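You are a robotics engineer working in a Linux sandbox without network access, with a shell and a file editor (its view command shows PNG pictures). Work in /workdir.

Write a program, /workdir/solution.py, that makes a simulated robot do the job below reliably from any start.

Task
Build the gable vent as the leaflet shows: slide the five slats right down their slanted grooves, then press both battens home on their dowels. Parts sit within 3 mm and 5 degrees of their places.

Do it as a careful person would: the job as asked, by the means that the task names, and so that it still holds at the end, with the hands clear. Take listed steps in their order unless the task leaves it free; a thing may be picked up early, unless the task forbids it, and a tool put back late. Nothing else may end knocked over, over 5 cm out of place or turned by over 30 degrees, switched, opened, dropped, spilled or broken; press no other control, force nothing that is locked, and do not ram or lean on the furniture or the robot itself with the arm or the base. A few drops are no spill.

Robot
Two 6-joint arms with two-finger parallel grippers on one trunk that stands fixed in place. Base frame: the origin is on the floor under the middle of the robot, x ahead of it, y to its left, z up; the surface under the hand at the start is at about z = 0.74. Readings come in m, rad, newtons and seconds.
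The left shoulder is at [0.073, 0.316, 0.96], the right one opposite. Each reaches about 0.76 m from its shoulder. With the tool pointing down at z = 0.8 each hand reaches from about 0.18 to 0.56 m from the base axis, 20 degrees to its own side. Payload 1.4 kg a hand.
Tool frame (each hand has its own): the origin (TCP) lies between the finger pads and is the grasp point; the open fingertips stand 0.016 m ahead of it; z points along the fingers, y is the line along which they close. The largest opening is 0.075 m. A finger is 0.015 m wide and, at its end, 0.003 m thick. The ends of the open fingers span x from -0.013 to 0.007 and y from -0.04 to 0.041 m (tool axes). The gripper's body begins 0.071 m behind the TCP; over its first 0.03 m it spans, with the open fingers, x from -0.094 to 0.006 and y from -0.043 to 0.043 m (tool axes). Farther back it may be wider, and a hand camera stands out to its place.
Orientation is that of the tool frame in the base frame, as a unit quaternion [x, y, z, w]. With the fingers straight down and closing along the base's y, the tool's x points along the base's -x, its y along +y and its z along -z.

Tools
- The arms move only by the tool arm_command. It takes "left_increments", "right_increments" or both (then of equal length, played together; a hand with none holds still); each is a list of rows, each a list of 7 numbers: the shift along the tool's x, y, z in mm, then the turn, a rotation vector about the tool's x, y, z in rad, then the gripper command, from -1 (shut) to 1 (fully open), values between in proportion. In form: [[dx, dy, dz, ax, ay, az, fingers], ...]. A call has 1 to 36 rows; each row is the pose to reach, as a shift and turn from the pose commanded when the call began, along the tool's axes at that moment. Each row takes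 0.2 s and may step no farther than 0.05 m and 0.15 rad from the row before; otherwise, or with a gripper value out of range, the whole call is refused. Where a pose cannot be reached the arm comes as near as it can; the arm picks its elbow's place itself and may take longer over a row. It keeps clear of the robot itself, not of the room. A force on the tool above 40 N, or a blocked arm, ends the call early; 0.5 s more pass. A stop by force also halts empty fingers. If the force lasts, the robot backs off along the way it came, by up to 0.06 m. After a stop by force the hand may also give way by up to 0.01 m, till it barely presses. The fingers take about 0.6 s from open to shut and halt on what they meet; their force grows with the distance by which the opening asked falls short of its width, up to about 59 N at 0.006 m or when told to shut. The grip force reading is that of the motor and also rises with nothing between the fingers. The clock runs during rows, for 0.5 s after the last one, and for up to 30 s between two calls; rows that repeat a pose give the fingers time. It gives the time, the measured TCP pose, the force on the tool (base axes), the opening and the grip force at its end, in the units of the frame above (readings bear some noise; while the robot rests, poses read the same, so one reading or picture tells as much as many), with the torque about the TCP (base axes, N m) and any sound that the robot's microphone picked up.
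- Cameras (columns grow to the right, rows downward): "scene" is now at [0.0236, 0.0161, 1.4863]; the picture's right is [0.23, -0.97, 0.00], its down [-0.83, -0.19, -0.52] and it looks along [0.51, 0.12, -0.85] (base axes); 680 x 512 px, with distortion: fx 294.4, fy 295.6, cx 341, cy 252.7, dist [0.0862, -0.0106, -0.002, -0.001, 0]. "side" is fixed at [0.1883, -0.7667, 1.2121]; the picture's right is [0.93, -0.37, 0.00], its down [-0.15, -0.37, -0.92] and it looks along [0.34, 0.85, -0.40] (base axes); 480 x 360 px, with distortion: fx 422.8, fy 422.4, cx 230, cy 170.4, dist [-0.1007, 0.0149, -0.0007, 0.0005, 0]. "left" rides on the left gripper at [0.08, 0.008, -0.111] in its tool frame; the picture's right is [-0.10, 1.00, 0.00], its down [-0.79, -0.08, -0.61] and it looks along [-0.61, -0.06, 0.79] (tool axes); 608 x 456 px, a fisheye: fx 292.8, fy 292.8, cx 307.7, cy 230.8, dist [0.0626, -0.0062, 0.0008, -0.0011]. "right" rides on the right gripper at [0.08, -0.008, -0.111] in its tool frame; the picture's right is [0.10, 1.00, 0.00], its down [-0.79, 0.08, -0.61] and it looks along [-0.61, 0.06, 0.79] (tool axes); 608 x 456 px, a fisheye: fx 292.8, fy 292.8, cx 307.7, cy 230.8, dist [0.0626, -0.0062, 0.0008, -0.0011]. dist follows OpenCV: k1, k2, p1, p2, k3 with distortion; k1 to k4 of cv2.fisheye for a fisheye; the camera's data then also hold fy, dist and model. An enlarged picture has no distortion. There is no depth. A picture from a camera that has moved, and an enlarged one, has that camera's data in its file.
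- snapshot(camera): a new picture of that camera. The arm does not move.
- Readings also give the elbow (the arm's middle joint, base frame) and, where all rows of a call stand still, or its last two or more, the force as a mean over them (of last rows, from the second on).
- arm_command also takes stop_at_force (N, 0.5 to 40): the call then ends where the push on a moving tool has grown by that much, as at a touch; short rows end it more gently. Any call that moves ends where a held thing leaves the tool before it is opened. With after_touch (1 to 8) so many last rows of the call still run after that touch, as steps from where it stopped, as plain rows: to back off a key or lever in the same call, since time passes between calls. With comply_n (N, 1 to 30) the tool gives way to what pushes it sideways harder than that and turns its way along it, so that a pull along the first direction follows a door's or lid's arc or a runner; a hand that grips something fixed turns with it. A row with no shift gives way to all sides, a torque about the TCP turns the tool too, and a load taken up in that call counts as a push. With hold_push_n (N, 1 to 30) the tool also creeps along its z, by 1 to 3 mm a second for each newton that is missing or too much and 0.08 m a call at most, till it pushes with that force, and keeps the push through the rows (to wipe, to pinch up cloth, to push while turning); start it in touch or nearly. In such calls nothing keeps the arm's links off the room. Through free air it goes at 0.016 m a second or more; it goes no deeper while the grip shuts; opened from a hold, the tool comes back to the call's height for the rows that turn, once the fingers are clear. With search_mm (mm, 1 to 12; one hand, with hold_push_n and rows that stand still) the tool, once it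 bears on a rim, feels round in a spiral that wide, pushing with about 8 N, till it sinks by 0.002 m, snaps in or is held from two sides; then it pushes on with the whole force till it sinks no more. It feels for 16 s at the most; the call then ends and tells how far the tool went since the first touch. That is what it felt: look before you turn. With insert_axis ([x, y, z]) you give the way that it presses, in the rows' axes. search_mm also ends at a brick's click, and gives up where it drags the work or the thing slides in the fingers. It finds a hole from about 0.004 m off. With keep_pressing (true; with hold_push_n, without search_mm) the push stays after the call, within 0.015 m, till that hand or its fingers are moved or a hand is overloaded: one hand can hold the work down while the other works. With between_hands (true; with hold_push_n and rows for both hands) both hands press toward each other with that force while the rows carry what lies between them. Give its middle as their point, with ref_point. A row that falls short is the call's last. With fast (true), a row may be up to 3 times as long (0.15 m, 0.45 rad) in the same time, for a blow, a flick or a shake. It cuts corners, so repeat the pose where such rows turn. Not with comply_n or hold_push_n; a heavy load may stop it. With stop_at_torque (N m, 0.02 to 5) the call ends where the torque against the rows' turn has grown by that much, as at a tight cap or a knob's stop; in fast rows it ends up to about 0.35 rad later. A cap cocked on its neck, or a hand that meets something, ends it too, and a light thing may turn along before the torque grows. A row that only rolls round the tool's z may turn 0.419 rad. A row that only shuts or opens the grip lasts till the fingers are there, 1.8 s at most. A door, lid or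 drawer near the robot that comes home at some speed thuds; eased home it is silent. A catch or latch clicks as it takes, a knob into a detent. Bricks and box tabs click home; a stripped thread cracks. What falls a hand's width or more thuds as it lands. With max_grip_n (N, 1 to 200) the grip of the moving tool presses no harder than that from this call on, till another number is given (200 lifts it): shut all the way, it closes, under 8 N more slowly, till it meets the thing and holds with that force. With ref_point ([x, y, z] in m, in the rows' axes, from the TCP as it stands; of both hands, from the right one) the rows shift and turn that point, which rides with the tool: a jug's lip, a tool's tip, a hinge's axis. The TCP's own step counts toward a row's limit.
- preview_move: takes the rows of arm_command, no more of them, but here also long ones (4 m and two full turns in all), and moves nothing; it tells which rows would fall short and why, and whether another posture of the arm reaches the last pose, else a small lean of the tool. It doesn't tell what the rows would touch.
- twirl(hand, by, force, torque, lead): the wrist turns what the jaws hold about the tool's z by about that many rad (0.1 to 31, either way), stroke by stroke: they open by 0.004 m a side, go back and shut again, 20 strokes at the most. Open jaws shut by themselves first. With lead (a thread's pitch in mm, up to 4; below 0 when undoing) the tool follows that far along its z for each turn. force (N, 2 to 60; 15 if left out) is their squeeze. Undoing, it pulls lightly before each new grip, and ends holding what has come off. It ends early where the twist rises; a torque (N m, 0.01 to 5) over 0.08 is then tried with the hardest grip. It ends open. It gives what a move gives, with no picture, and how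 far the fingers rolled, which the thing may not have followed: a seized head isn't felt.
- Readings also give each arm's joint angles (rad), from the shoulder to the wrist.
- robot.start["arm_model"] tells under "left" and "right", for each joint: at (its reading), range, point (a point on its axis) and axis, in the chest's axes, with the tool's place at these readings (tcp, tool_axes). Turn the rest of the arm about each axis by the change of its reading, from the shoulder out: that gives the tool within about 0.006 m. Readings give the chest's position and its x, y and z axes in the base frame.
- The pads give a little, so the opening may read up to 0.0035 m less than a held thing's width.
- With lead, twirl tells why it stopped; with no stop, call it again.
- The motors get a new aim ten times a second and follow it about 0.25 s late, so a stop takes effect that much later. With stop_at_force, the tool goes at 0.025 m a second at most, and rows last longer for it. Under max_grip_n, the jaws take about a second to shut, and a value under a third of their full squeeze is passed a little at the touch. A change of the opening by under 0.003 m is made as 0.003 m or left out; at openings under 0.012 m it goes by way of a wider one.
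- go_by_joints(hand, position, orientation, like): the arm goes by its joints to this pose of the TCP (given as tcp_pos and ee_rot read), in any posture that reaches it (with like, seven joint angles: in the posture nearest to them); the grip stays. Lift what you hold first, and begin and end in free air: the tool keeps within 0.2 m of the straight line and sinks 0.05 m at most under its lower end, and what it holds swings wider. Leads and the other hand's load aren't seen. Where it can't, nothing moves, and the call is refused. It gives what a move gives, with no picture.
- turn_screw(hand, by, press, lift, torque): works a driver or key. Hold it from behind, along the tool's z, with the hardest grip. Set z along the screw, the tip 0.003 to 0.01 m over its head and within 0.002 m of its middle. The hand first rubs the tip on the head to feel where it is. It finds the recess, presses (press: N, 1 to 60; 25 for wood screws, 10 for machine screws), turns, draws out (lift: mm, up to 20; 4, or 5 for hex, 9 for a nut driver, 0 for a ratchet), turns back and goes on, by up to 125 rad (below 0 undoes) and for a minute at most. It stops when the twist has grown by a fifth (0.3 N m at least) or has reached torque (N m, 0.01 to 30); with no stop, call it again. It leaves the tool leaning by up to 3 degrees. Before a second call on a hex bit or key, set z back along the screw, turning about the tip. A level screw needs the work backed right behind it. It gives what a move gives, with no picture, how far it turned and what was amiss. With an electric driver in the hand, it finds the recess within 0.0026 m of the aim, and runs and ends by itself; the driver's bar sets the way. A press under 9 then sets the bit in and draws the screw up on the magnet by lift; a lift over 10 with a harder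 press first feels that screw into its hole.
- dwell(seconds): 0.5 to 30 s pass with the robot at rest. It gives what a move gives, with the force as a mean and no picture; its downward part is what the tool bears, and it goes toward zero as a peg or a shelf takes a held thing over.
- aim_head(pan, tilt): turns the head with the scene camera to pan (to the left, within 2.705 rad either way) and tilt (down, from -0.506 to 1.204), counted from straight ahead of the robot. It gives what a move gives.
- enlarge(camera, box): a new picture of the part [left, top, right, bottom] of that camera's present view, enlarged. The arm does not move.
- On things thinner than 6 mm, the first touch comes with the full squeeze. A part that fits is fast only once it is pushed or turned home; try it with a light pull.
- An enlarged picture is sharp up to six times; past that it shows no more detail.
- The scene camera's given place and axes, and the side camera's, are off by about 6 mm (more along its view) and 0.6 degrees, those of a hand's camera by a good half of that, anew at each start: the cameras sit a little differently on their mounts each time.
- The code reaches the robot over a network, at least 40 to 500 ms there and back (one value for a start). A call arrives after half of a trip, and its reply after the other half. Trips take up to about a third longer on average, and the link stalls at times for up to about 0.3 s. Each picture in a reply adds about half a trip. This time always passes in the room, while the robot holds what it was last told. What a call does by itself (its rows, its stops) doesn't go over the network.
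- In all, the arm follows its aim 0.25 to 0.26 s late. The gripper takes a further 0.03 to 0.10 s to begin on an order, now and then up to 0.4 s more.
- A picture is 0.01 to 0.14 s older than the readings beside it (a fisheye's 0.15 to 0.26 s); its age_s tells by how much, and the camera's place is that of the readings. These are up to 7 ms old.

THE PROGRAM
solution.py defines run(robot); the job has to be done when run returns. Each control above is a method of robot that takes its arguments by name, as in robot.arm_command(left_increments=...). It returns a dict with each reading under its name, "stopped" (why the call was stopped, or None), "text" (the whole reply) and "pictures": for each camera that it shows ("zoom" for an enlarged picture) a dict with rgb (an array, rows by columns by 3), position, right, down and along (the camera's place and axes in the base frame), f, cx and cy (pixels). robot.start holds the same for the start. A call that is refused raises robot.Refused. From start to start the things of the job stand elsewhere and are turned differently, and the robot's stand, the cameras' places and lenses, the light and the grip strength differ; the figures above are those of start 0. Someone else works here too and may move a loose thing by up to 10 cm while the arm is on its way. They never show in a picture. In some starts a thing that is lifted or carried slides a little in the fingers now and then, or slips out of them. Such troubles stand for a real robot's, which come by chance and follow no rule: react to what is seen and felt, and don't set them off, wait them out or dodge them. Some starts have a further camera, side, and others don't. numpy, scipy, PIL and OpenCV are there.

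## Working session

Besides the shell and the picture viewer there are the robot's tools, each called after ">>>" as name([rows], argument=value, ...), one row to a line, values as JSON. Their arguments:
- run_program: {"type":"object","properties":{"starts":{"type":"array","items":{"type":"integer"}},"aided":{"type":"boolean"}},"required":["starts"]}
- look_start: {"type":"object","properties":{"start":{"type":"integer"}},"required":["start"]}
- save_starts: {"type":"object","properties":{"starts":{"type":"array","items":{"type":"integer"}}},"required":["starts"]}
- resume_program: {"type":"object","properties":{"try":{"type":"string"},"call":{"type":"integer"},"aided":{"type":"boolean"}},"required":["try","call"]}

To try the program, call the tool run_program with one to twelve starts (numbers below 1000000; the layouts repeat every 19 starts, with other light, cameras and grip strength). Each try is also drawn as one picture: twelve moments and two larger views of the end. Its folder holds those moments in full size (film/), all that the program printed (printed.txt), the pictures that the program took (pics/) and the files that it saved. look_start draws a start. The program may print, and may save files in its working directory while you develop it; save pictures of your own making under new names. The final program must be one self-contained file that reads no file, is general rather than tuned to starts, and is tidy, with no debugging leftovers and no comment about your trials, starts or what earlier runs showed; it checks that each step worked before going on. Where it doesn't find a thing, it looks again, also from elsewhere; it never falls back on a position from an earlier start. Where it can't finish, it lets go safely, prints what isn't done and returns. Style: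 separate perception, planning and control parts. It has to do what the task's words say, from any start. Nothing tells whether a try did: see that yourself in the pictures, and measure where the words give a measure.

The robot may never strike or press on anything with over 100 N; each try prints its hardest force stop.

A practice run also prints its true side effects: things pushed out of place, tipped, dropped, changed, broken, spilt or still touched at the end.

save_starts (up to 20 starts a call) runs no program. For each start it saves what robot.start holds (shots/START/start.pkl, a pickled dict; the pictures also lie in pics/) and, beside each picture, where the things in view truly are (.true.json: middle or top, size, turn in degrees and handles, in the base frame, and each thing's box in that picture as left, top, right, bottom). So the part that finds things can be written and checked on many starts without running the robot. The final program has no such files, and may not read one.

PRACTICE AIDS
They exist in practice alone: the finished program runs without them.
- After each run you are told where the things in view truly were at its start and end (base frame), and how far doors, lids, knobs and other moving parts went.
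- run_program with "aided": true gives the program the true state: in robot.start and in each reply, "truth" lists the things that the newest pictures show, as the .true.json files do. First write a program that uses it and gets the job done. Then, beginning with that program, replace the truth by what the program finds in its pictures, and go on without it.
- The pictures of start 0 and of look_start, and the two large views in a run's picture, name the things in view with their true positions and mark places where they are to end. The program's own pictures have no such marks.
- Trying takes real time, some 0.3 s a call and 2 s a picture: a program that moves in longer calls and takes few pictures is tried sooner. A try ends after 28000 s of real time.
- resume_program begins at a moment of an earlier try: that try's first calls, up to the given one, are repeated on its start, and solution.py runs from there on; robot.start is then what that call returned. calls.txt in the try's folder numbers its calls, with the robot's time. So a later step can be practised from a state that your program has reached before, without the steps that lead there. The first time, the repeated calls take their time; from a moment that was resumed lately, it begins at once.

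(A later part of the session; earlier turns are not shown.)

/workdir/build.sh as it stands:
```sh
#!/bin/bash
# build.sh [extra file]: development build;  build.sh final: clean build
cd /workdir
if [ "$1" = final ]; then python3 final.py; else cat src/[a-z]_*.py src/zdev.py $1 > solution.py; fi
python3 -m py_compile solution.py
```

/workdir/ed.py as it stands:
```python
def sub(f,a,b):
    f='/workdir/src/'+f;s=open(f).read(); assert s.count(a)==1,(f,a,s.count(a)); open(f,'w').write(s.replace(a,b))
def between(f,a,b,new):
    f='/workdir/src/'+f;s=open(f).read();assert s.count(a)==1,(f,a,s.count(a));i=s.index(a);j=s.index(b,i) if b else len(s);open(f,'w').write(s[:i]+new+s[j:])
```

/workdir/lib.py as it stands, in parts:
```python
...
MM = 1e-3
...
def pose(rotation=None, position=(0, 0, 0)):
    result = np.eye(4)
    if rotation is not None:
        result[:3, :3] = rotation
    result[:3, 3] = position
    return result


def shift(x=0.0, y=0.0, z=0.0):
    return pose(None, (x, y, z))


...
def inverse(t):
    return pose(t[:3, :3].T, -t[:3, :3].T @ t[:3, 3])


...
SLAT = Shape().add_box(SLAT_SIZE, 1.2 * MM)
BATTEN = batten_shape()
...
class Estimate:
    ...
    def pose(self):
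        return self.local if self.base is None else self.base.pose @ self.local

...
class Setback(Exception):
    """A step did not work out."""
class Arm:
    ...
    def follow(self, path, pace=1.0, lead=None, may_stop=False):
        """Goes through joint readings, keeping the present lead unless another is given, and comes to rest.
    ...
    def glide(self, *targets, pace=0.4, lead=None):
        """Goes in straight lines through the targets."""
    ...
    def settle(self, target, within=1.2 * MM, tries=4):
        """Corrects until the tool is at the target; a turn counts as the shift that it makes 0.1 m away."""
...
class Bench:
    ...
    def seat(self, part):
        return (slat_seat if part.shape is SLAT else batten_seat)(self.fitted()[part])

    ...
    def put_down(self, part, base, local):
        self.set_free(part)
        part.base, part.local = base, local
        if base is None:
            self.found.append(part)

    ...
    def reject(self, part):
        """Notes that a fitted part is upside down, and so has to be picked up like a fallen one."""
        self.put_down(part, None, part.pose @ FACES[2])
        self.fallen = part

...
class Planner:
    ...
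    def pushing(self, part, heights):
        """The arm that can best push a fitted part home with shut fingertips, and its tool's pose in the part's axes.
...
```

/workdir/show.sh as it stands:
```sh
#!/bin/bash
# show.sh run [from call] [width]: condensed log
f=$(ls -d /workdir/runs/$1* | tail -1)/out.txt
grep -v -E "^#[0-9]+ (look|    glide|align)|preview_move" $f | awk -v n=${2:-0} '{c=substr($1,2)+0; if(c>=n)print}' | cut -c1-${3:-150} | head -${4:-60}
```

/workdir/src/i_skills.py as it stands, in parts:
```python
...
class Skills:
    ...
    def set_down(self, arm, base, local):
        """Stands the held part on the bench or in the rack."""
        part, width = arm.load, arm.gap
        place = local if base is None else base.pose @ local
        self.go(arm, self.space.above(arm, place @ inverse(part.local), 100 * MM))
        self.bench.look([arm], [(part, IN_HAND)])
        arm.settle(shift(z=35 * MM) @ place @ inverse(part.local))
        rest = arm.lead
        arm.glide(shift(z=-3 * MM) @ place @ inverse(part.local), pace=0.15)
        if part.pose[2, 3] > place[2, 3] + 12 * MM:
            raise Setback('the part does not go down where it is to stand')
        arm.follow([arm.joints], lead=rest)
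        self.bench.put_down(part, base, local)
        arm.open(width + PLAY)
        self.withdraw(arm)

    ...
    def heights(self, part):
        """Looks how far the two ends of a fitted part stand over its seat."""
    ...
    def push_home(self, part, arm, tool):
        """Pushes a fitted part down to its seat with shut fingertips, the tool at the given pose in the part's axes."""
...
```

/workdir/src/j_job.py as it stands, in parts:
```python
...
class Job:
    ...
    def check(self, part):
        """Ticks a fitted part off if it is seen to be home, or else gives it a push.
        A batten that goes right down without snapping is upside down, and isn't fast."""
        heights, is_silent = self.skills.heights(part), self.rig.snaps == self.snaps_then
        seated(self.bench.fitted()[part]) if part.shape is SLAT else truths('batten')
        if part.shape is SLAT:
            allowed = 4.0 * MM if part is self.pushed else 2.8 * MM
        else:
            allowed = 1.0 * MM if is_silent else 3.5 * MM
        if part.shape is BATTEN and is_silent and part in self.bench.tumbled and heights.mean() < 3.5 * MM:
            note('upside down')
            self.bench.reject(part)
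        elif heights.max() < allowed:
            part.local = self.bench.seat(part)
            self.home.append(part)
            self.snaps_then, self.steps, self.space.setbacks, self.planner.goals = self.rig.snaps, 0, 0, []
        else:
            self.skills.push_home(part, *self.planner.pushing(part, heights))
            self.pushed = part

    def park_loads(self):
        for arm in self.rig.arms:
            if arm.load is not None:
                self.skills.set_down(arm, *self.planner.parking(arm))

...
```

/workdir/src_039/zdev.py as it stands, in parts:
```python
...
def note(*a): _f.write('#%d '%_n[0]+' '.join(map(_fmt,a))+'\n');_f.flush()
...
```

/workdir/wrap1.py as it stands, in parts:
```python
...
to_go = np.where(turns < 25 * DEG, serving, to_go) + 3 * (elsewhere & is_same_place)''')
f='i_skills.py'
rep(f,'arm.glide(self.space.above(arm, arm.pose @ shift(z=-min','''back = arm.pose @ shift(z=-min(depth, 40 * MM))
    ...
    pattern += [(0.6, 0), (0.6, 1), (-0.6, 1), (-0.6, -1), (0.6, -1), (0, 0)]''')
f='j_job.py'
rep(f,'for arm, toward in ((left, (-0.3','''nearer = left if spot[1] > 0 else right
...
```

View /workdir/v/a.png

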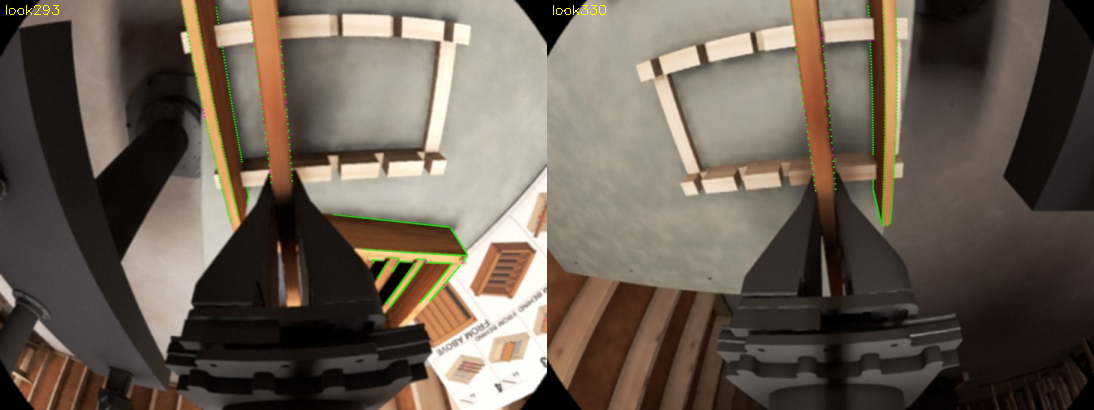

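```bash
cd /workdir; python3 - <<'E'
from ed import *
between('j_job.py','''        if part.shape is SLAT:
            allowed = 4.0''','    def park_loads(','''        allowed = 2.8 * MM if part.shape is SLAT else 1.0 * MM if is_silent else 3.5 * MM
        if heights.max() > allowed + 1.2 * MM * (part is self.pushed):
            self.skills.push_home(part, *self.planner.pushing(part, heights))
            self.pushed = part
        elif part.shape is BATTEN and is_silent and part in self.bench.tumbled:
            note('upside down')
            self.bench.reject(part)
        else:
            part.local = self.bench.seat(part)
            self.home.append(part)
            self.snaps_then, self.steps, self.space.setbacks, self.planner.goals = self.rig.snaps, 0, 0, []

''')
between('i_skills.py','''        arm.settle(shift(z=35 * MM) @ place @ inverse(part.local))''','''        arm.follow([arm.joints], lead=rest)
        self.bench.put_down(part, base, local)''','''        for aside in np.array([0, 2.5, -2.5, 5, -5]) * MM:
            tool = place @ shift(y=aside) @ inverse(part.local)
            arm.settle(shift(z=35 * MM) @ tool)
            rest = arm.lead
            arm.glide(shift(z=-3 * MM) @ tool, pace=0.15)
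            if part.pose[2, 3] < place[2, 3] + 12 * MM:
                break
            arm.glide(shift(z=35 * MM) @ tool, lead=rest)
        else:
            raise Setback('the part does not go down where it is to stand')
''')
sub('i_skills.py','"""Stands the held part on the bench or in the rack."""','"""Stands the held part on the bench or in the rack, trying a little to each side if it misses its slot."""')
E
./build.sh inj1.py
```

```text
(no output)
```

>>> run_program(starts=[90,92,93,94], aided=true)

```text
start 90: the program ran to its end; ended at 1340 s after 628 calls; force stops 0; side effects: none; picture: runs/041_start90/film.png
truly, at the start (base frame, m): vent frame middle [0.512, 0.085, 0.779], turned -88.0 degrees; cedar slat middle [0.36, 0.353, 0.787], turned -75.0 degrees; cedar slat middle [0.414, 0.367, 0.787], turned -75.0 degrees; cedar slat middle [0.467, 0.382, 0.787], turned -75.0 degrees; cedar slat middle [0.52, 0.396, 0.787], turned -75.0 degrees; cedar slat middle [0.573, 0.411, 0.787], turned -75.0 degrees; cedar batten middle [0.553, -0.124, 0.748], turned 85.0 degrees; cedar batten middle [0.49, -0.307, 0.748], turned 101.0 degrees; slat rack middle [0.467, 0.382, 0.757], turned -75.0 degrees
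truly, at the end (base frame, m): vent frame middle [0.437, -0.096, 0.779], turned -90.0 degrees; cedar slat middle [0.354, -0.096, 0.774], turned -90.0 degrees; cedar slat middle [0.4, -0.096, 0.774], turned -90.0 degrees; cedar slat middle [0.446, -0.095, 0.774], turned -90.0 degrees; cedar slat middle [0.492, -0.095, 0.774], turned -90.0 degrees; cedar slat middle [0.538, -0.095, 0.774], turned 90.0 degrees; cedar batten middle [0.438, -0.216, 0.812], turned 90.0 degrees; cedar batten middle [0.437, 0.024, 0.812], turned 90.0 degrees; slat rack middle [0.462, 0.379, 0.757], turned -75.0 degrees

start 92: the program ran to its end; ended at 1100 s after 630 calls; force stops 0; side effects: none; picture: runs/041_start92/film.png
truly, at the start (base frame, m): vent frame middle [0.497, 0.042, 0.779], turned 14.0 degrees; cedar slat middle [0.402, 0.376, 0.787], turned -85.0 degrees; cedar slat middle [0.457, 0.382, 0.787], turned -85.0 degrees; cedar slat middle [0.512, 0.387, 0.787], turned -85.0 degrees; cedar slat middle [0.567, 0.392, 0.787], turned -85.0 degrees; cedar slat middle [0.621, 0.397, 0.787], turned -85.0 degrees; cedar batten middle [0.514, -0.185, 0.748], turned -89.0 degrees; cedar batten middle [0.51, -0.325, 0.748], turned 92.0 degrees; slat rack middle [0.512, 0.387, 0.757], turned -85.0 degrees
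truly, at the end (base frame, m): vent frame middle [0.501, 0.04, 0.779], turned -71.0 degrees; cedar slat middle [0.422, 0.013, 0.774], turned -71.0 degrees; cedar slat middle [0.466, 0.027, 0.774], turned -71.0 degrees; cedar slat middle [0.509, 0.043, 0.774], turned -71.0 degrees; cedar slat middle [0.552, 0.058, 0.774], turned -71.0 degrees; cedar slat middle [0.596, 0.073, 0.774], turned -71.0 degrees; cedar batten middle [0.462, 0.153, 0.812], turned -71.0 degrees; cedar batten middle [0.54, -0.074, 0.812], turned 109.0 degrees; slat rack middle [0.509, 0.387, 0.757], turned -84.0 degrees

start 93: the program ran to its end; ended at 1110 s after 598 calls; force stops 0; side effects: none; picture: runs/041_start93/film.png
truly, at the start (base frame, m): vent frame middle [0.472, 0.026, 0.779], turned -176.0 degrees; cedar slat middle [0.42, 0.329, 0.787], turned -86.0 degrees; cedar slat middle [0.475, 0.333, 0.787], turned -86.0 degrees; cedar slat middle [0.53, 0.336, 0.787], turned -86.0 degrees; cedar slat middle [0.584, 0.34, 0.787], turned -86.0 degrees; cedar slat middle [0.639, 0.344, 0.787], turned -86.0 degrees; cedar batten middle [0.504, -0.207, 0.748], turned -81.0 degrees; cedar batten middle [0.536, -0.324, 0.748], turned -89.0 degrees; slat rack middle [0.53, 0.336, 0.757], turned -86.0 degrees
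truly, at the end (base frame, m): vent frame middle [0.425, -0.09, 0.779], turned 179.0 degrees; cedar slat middle [0.425, -0.007, 0.774], turned -1.0 degrees; cedar slat middle [0.425, -0.053, 0.774], turned -1.0 degrees; cedar slat middle [0.424, -0.099, 0.774], turned -1.0 degrees; cedar slat middle [0.424, -0.145, 0.774], turned -1.0 degrees; cedar slat middle [0.424, -0.191, 0.774], turned -1.0 degrees; cedar batten middle [0.305, -0.089, 0.812], turned -1.0 degrees; cedar batten middle [0.545, -0.092, 0.812], turned -1.0 degrees; slat rack middle [0.534, 0.337, 0.757], turned -86.0 degrees

start 94: the program ran to its end; ended at 1244 s after 623 calls; force stops 0; side effects: none; picture: runs/041_start94/film.png
truly, at the start (base frame, m): vent frame middle [0.475, 0.058, 0.779], turned -84.0 degrees; cedar slat middle [0.358, 0.35, 0.787], turned -72.0 degrees; cedar slat middle [0.411, 0.367, 0.787], turned -72.0 degrees; cedar slat middle [0.463, 0.384, 0.787], turned -72.0 degrees; cedar slat middle [0.515, 0.401, 0.787], turned -72.0 degrees; cedar slat middle [0.568, 0.418, 0.787], turned -72.0 degrees; cedar batten middle [0.511, -0.192, 0.748], turned -92.0 degrees; cedar batten middle [0.565, -0.331, 0.748], turned 88.0 degrees; slat rack middle [0.463, 0.384, 0.757], turned -72.0 degrees
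truly, at the end (base frame, m): vent frame middle [0.471, -0.098, 0.779], turned -69.0 degrees; cedar slat middle [0.393, -0.128, 0.774], turned -69.0 degrees; cedar slat middle [0.436, -0.112, 0.774], turned -69.0 degrees; cedar slat middle [0.479, -0.096, 0.774], turned -69.0 degrees; cedar slat middle [0.522, -0.079, 0.774], turned -69.0 degrees; cedar slat middle [0.564, -0.062, 0.774], turned 111.0 degrees; cedar batten middle [0.513, -0.21, 0.812], turned -69.0 degrees; cedar batten middle [0.428, 0.014, 0.812], turned 111.0 degrees; slat rack middle [0.466, 0.385, 0.757], turned -73.0 degrees
```

```bash
cd /workdir; cat > story.sh <<'E'
#!/bin/bash
for d in /workdir/runs/$1*; do echo "== $(basename $d) printed $(wc -c < $d/printed.txt) snaps $(grep -c 'heard: snap' $d/out.txt)"; grep -E "INJECTED|SETBACK|Traceback|meeting|pick up|upside" $d/out.txt | grep -v "SETBACK injected" | sed 's/ *\[.*//;s/INJECTED //;s/SETBACK/!/;s/ [0-9.]* (.*//' | cut -c1-60 | head -${2:-24} | tr '\n' ';'; echo; done
E
chmod +x story.sh; ./story.sh 041
```

```text
== 041_start90 printed 0 snaps 2
#47 DROP 0;#107 STUCK;#141 DROP 0;#227 DROP 0;#262 PARK;#356 STUCK;#396 DROP 0;#490 ! something is in the way of the right hand;#556 PARK;
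== 041_start92 printed 0 snaps 2
#83 DROP 0;#150 STUCK;#187 DROP 0;#285 DROP 0;#322 PARK;#413 STUCK;#456 DROP 0;#576 PARK;
== 041_start93 printed 0 snaps 2
#48 DROP 0;#110 STUCK;#149 DROP 0;#231 DROP 0;#267 PARK;#354 STUCK;#391 DROP 0;#405 ! a thing is not where it was;#530 PARK;
== 041_start94 printed 0 snaps 2
#49 DROP 0;#122 STUCK;#157 DROP 0;#236 DROP 0;#269 PARK;#366 STUCK;#405 DROP 0;#542 PARK;
```

```bash
cd /workdir; rm -rf src_041; cp -r src src_041; cat inj4.py | head -40; ./build.sh inj4.py
```

```text
# ---- fault injection (development only): no slats; the first batten is turned over, the second is dropped
_cnt=[0,0];_rng=np.random.default_rng()
_eg=Bench.empty_grooves
_step=Job.step
def _step2(self):
    if self.calibrated and not _cnt[1]:
        move=self.planner.frame_move(self.rig.arms,[4,3,2,1,0],[-1,1])
        if move is not None: return self.skills.move_frame(*move)
        _cnt[1]=1;Bench.empty_grooves=lambda s:[];self.home+=self.bench.slats
    return _step(self)
Job.step=_step2
_fb=Job.fetch_batten
def _fb2(self,batten,stile):
    _fb(self,batten,stile);_cnt[0]+=1
    if _cnt[0]==1:
        note('INJECTED FLIP');self.bench.tumbled.append(batten);batten.local=batten.local@FACES[2]
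Job.fetch_batten=_fb2
_ho=Skills.hand_over
def _ho2(self,*a):
    _ho(self,*a);note('handed');truths('batten')
Skills.hand_over=_ho2

_travel=Arm.travel;_n2=[0]
def _travel2(self,path):
    if self.load is not None and self.load.shape is BATTEN and _cnt[0]>=2 and _n2[0]<2 and 'fit_' in ''.join(f.name for f in __import__('traceback').extract_stack()):
        _n2[0]+=1
        u=_rng.uniform(.1,1.);k=int(u*len(path));P=[self.joints,*path];k=min(k,len(path)-1)
        _travel(self,list(path[:k])+[P[k]+(u*len(path)-k)*(P[k+1]-P[k])])
        note('INJECTED DROP',u,self.load)
        self.open(self.gap+14*MM);load,self.load=self.load,None
        self.glide(self.pose@shift(z=-25*MM));self.close();self.load=load
        raise Setback('injected')
    return _travel(self,path)
Arm.travel=_travel2
```

>>> run_program(starts=[95,96,97,98], aided=true)

```text
start 95: the program ran to its end; ended at 707 s after 318 calls; force stops 0; side effects: none; picture: runs/042_start95/film.png
truly, at the start (base frame, m): vent frame middle [0.522, 0.093, 0.779], turned -77.0 degrees; cedar slat middle [0.367, 0.411, 0.787], turned -75.0 degrees; cedar slat middle [0.42, 0.426, 0.787], turned -75.0 degrees; cedar slat middle [0.473, 0.44, 0.787], turned -75.0 degrees; cedar slat middle [0.526, 0.455, 0.787], turned -75.0 degrees; cedar slat middle [0.579, 0.47, 0.787], turned -75.0 degrees; cedar batten middle [0.575, -0.129, 0.748], turned -80.0 degrees; cedar batten middle [0.543, -0.273, 0.748], turned 78.0 degrees; slat rack middle [0.473, 0.44, 0.757], turned -75.0 degrees
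truly, at the end (base frame, m): vent frame middle [0.458, -0.04, 0.779], turned -78.0 degrees; cedar slat middle [0.367, 0.411, 0.787], turned -75.0 degrees; cedar slat middle [0.42, 0.426, 0.787], turned -75.0 degrees; cedar slat middle [0.473, 0.44, 0.787], turned -75.0 degrees; cedar slat middle [0.526, 0.455, 0.787], turned -75.0 degrees; cedar slat middle [0.579, 0.47, 0.787], turned -75.0 degrees; cedar batten middle [0.621, 0.025, 0.805], turned 86.0 degrees; cedar batten middle [0.543, -0.273, 0.748], turned 78.0 degrees; slat rack middle [0.473, 0.44, 0.757], turned -75.0 degrees
Not done: 0 of the slats and 2 of the battens are not home (the fallen part lies where no hand gets at it).

start 96: the program ran to its end; ended at 687 s after 359 calls; force stops 0; side effects: none; picture: runs/042_start96/film.png
truly, at the start (base frame, m): vent frame middle [0.495, -0.068, 0.779], turned -82.0 degrees; cedar slat middle [0.443, 0.23, 0.787], turned -68.0 degrees; cedar slat middle [0.494, 0.251, 0.787], turned -68.0 degrees; cedar slat middle [0.545, 0.272, 0.787], turned -68.0 degrees; cedar slat middle [0.596, 0.293, 0.787], turned -68.0 degrees; cedar slat middle [0.647, 0.314, 0.787], turned -68.0 degrees; cedar batten middle [0.503, -0.286, 0.748], turned 81.0 degrees; cedar batten middle [0.498, -0.423, 0.748], turned -79.0 degrees; slat rack middle [0.545, 0.272, 0.757], turned -68.0 degrees
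truly, at the end (base frame, m): vent frame middle [0.493, -0.068, 0.779], turned -83.0 degrees; cedar slat middle [0.443, 0.23, 0.787], turned -68.0 degrees; cedar slat middle [0.494, 0.251, 0.787], turned -68.0 degrees; cedar slat middle [0.545, 0.272, 0.787], turned -68.0 degrees; cedar slat middle [0.596, 0.293, 0.787], turned -68.0 degrees; cedar slat middle [0.647, 0.314, 0.787], turned -68.0 degrees; cedar batten middle [0.508, -0.187, 0.812], turned 97.0 degrees; cedar batten middle [0.477, 0.051, 0.812], turned -83.0 degrees; slat rack middle [0.545, 0.272, 0.757], turned -68.0 degrees

start 97: the program ran to its end; ended at 857 s after 434 calls; force stops 0; side effects: none; picture: runs/042_start97/film.png
truly, at the start (base frame, m): vent frame middle [0.506, -0.095, 0.779], turned -89.0 degrees; cedar slat middle [0.418, 0.329, 0.787], turned -118.0 degrees; cedar slat middle [0.467, 0.304, 0.787], turned -118.0 degrees; cedar slat middle [0.515, 0.278, 0.787], turned -118.0 degrees; cedar slat middle [0.564, 0.253, 0.787], turned -118.0 degrees; cedar slat middle [0.613, 0.228, 0.787], turned -118.0 degrees; cedar batten middle [0.504, -0.265, 0.748], turned -92.0 degrees; cedar batten middle [0.538, -0.353, 0.748], turned 82.0 degrees; slat rack middle [0.515, 0.278, 0.757], turned -118.0 degrees
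truly, at the end (base frame, m): vent frame middle [0.493, -0.075, 0.779], turned -90.0 degrees; cedar slat middle [0.418, 0.329, 0.787], turned -118.0 degrees; cedar slat middle [0.467, 0.304, 0.787], turned -118.0 degrees; cedar slat middle [0.515, 0.278, 0.787], turned -118.0 degrees; cedar slat middle [0.564, 0.253, 0.787], turned -118.0 degrees; cedar slat middle [0.613, 0.228, 0.787], turned -118.0 degrees; cedar batten middle [0.493, -0.195, 0.812], turned -90.0 degrees; cedar batten middle [0.492, 0.045, 0.812], turned -90.0 degrees; slat rack middle [0.515, 0.278, 0.757], turned -118.0 degrees

start 98: the program ran to its end; ended at 675 s after 343 calls; force stops 0; side effects: none; picture: runs/042_start98/film.png
truly, at the start (base frame, m): vent frame middle [0.499, 0.03, 0.779], turned -11.0 degrees; cedar slat middle [0.397, 0.428, 0.787], turned -112.0 degrees; cedar slat middle [0.448, 0.407, 0.787], turned -112.0 degrees; cedar slat middle [0.499, 0.386, 0.787], turned -112.0 degrees; cedar slat middle [0.55, 0.365, 0.787], turned -112.0 degrees; cedar slat middle [0.601, 0.345, 0.787], turned -112.0 degrees; cedar batten middle [0.45, -0.203, 0.748], turned -92.0 degrees; cedar batten middle [0.495, -0.277, 0.748], turned -92.0 degrees; slat rack middle [0.499, 0.386, 0.757], turned -112.0 degrees
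truly, at the end (base frame, m): vent frame middle [0.479, 0.034, 0.779], turned -60.0 degrees; cedar slat middle [0.397, 0.428, 0.787], turned -112.0 degrees; cedar slat middle [0.448, 0.407, 0.787], turned -112.0 degrees; cedar slat middle [0.499, 0.386, 0.787], turned -112.0 degrees; cedar slat middle [0.55, 0.365, 0.787], turned -112.0 degrees; cedar slat middle [0.601, 0.345, 0.787], turned -112.0 degrees; cedar batten middle [0.538, -0.07, 0.812], turned -60.0 degrees; cedar batten middle [0.42, 0.138, 0.812], turned -60.0 degrees; slat rack middle [0.499, 0.386, 0.757], turned -112.0 degrees
```

```bash
cd /workdir; ./story.sh 042
```

```text
== 042_start95 printed 108 snaps 0
#31 FLIP;#31 meeting right;#52 meeting left;#152 upside down;#152 pick up left;#161 meeting left;#189 ! the right hand has lost its load;#210 ! the fallen part lies where no hand gets at it;#234 ! the fallen part lies where no hand gets at it;#257 ! the fallen part lies where no hand gets at it;#282 ! the fallen part lies where no hand gets at it;#305 ! the fallen part lies where no hand gets at it;
== 042_start96 printed 0 snaps 2
#29 FLIP;#29 meeting right;#53 meeting left;#96 ! the held part is not to be made out;#118 ! the held part is not to be made out;#160 upside down;#160 pick up right;#169 meeting right;#188 meeting left;#255 DROP 0.818 batten0@(528,-87,865|8.3);#281 pick up right;#292 DROP 0.386 batten0@(522,-29,857|-171.9);#316 pick up right;
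== 042_start97 printed 0 snaps 2
#48 FLIP;#48 meeting right;#68 meeting left;#119 upside down;#119 pick up right;#129 meeting right;#151 meeting left;#202 ! a thing has slid a long way;#223 DROP 0.996 batten0@(500,47,862|-0.3);#250 pick up right;#265 DROP 0.622 batten0@(497,37,867|-0.3);#289 pick up right;#338 upside down;#338 pick up left;#350 meeting left;
== 042_start98 printed 0 snaps 2
#50 FLIP;#50 meeting right;#69 meeting left;#122 upside down;#122 pick up right;#132 meeting right;#154 meeting left;#221 DROP 0.479 batten0@(518,-75,857|13.1);#246 pick up right;#259 DROP 0.332 batten0@(496,0,887|15.8);#283 pick up right;
```

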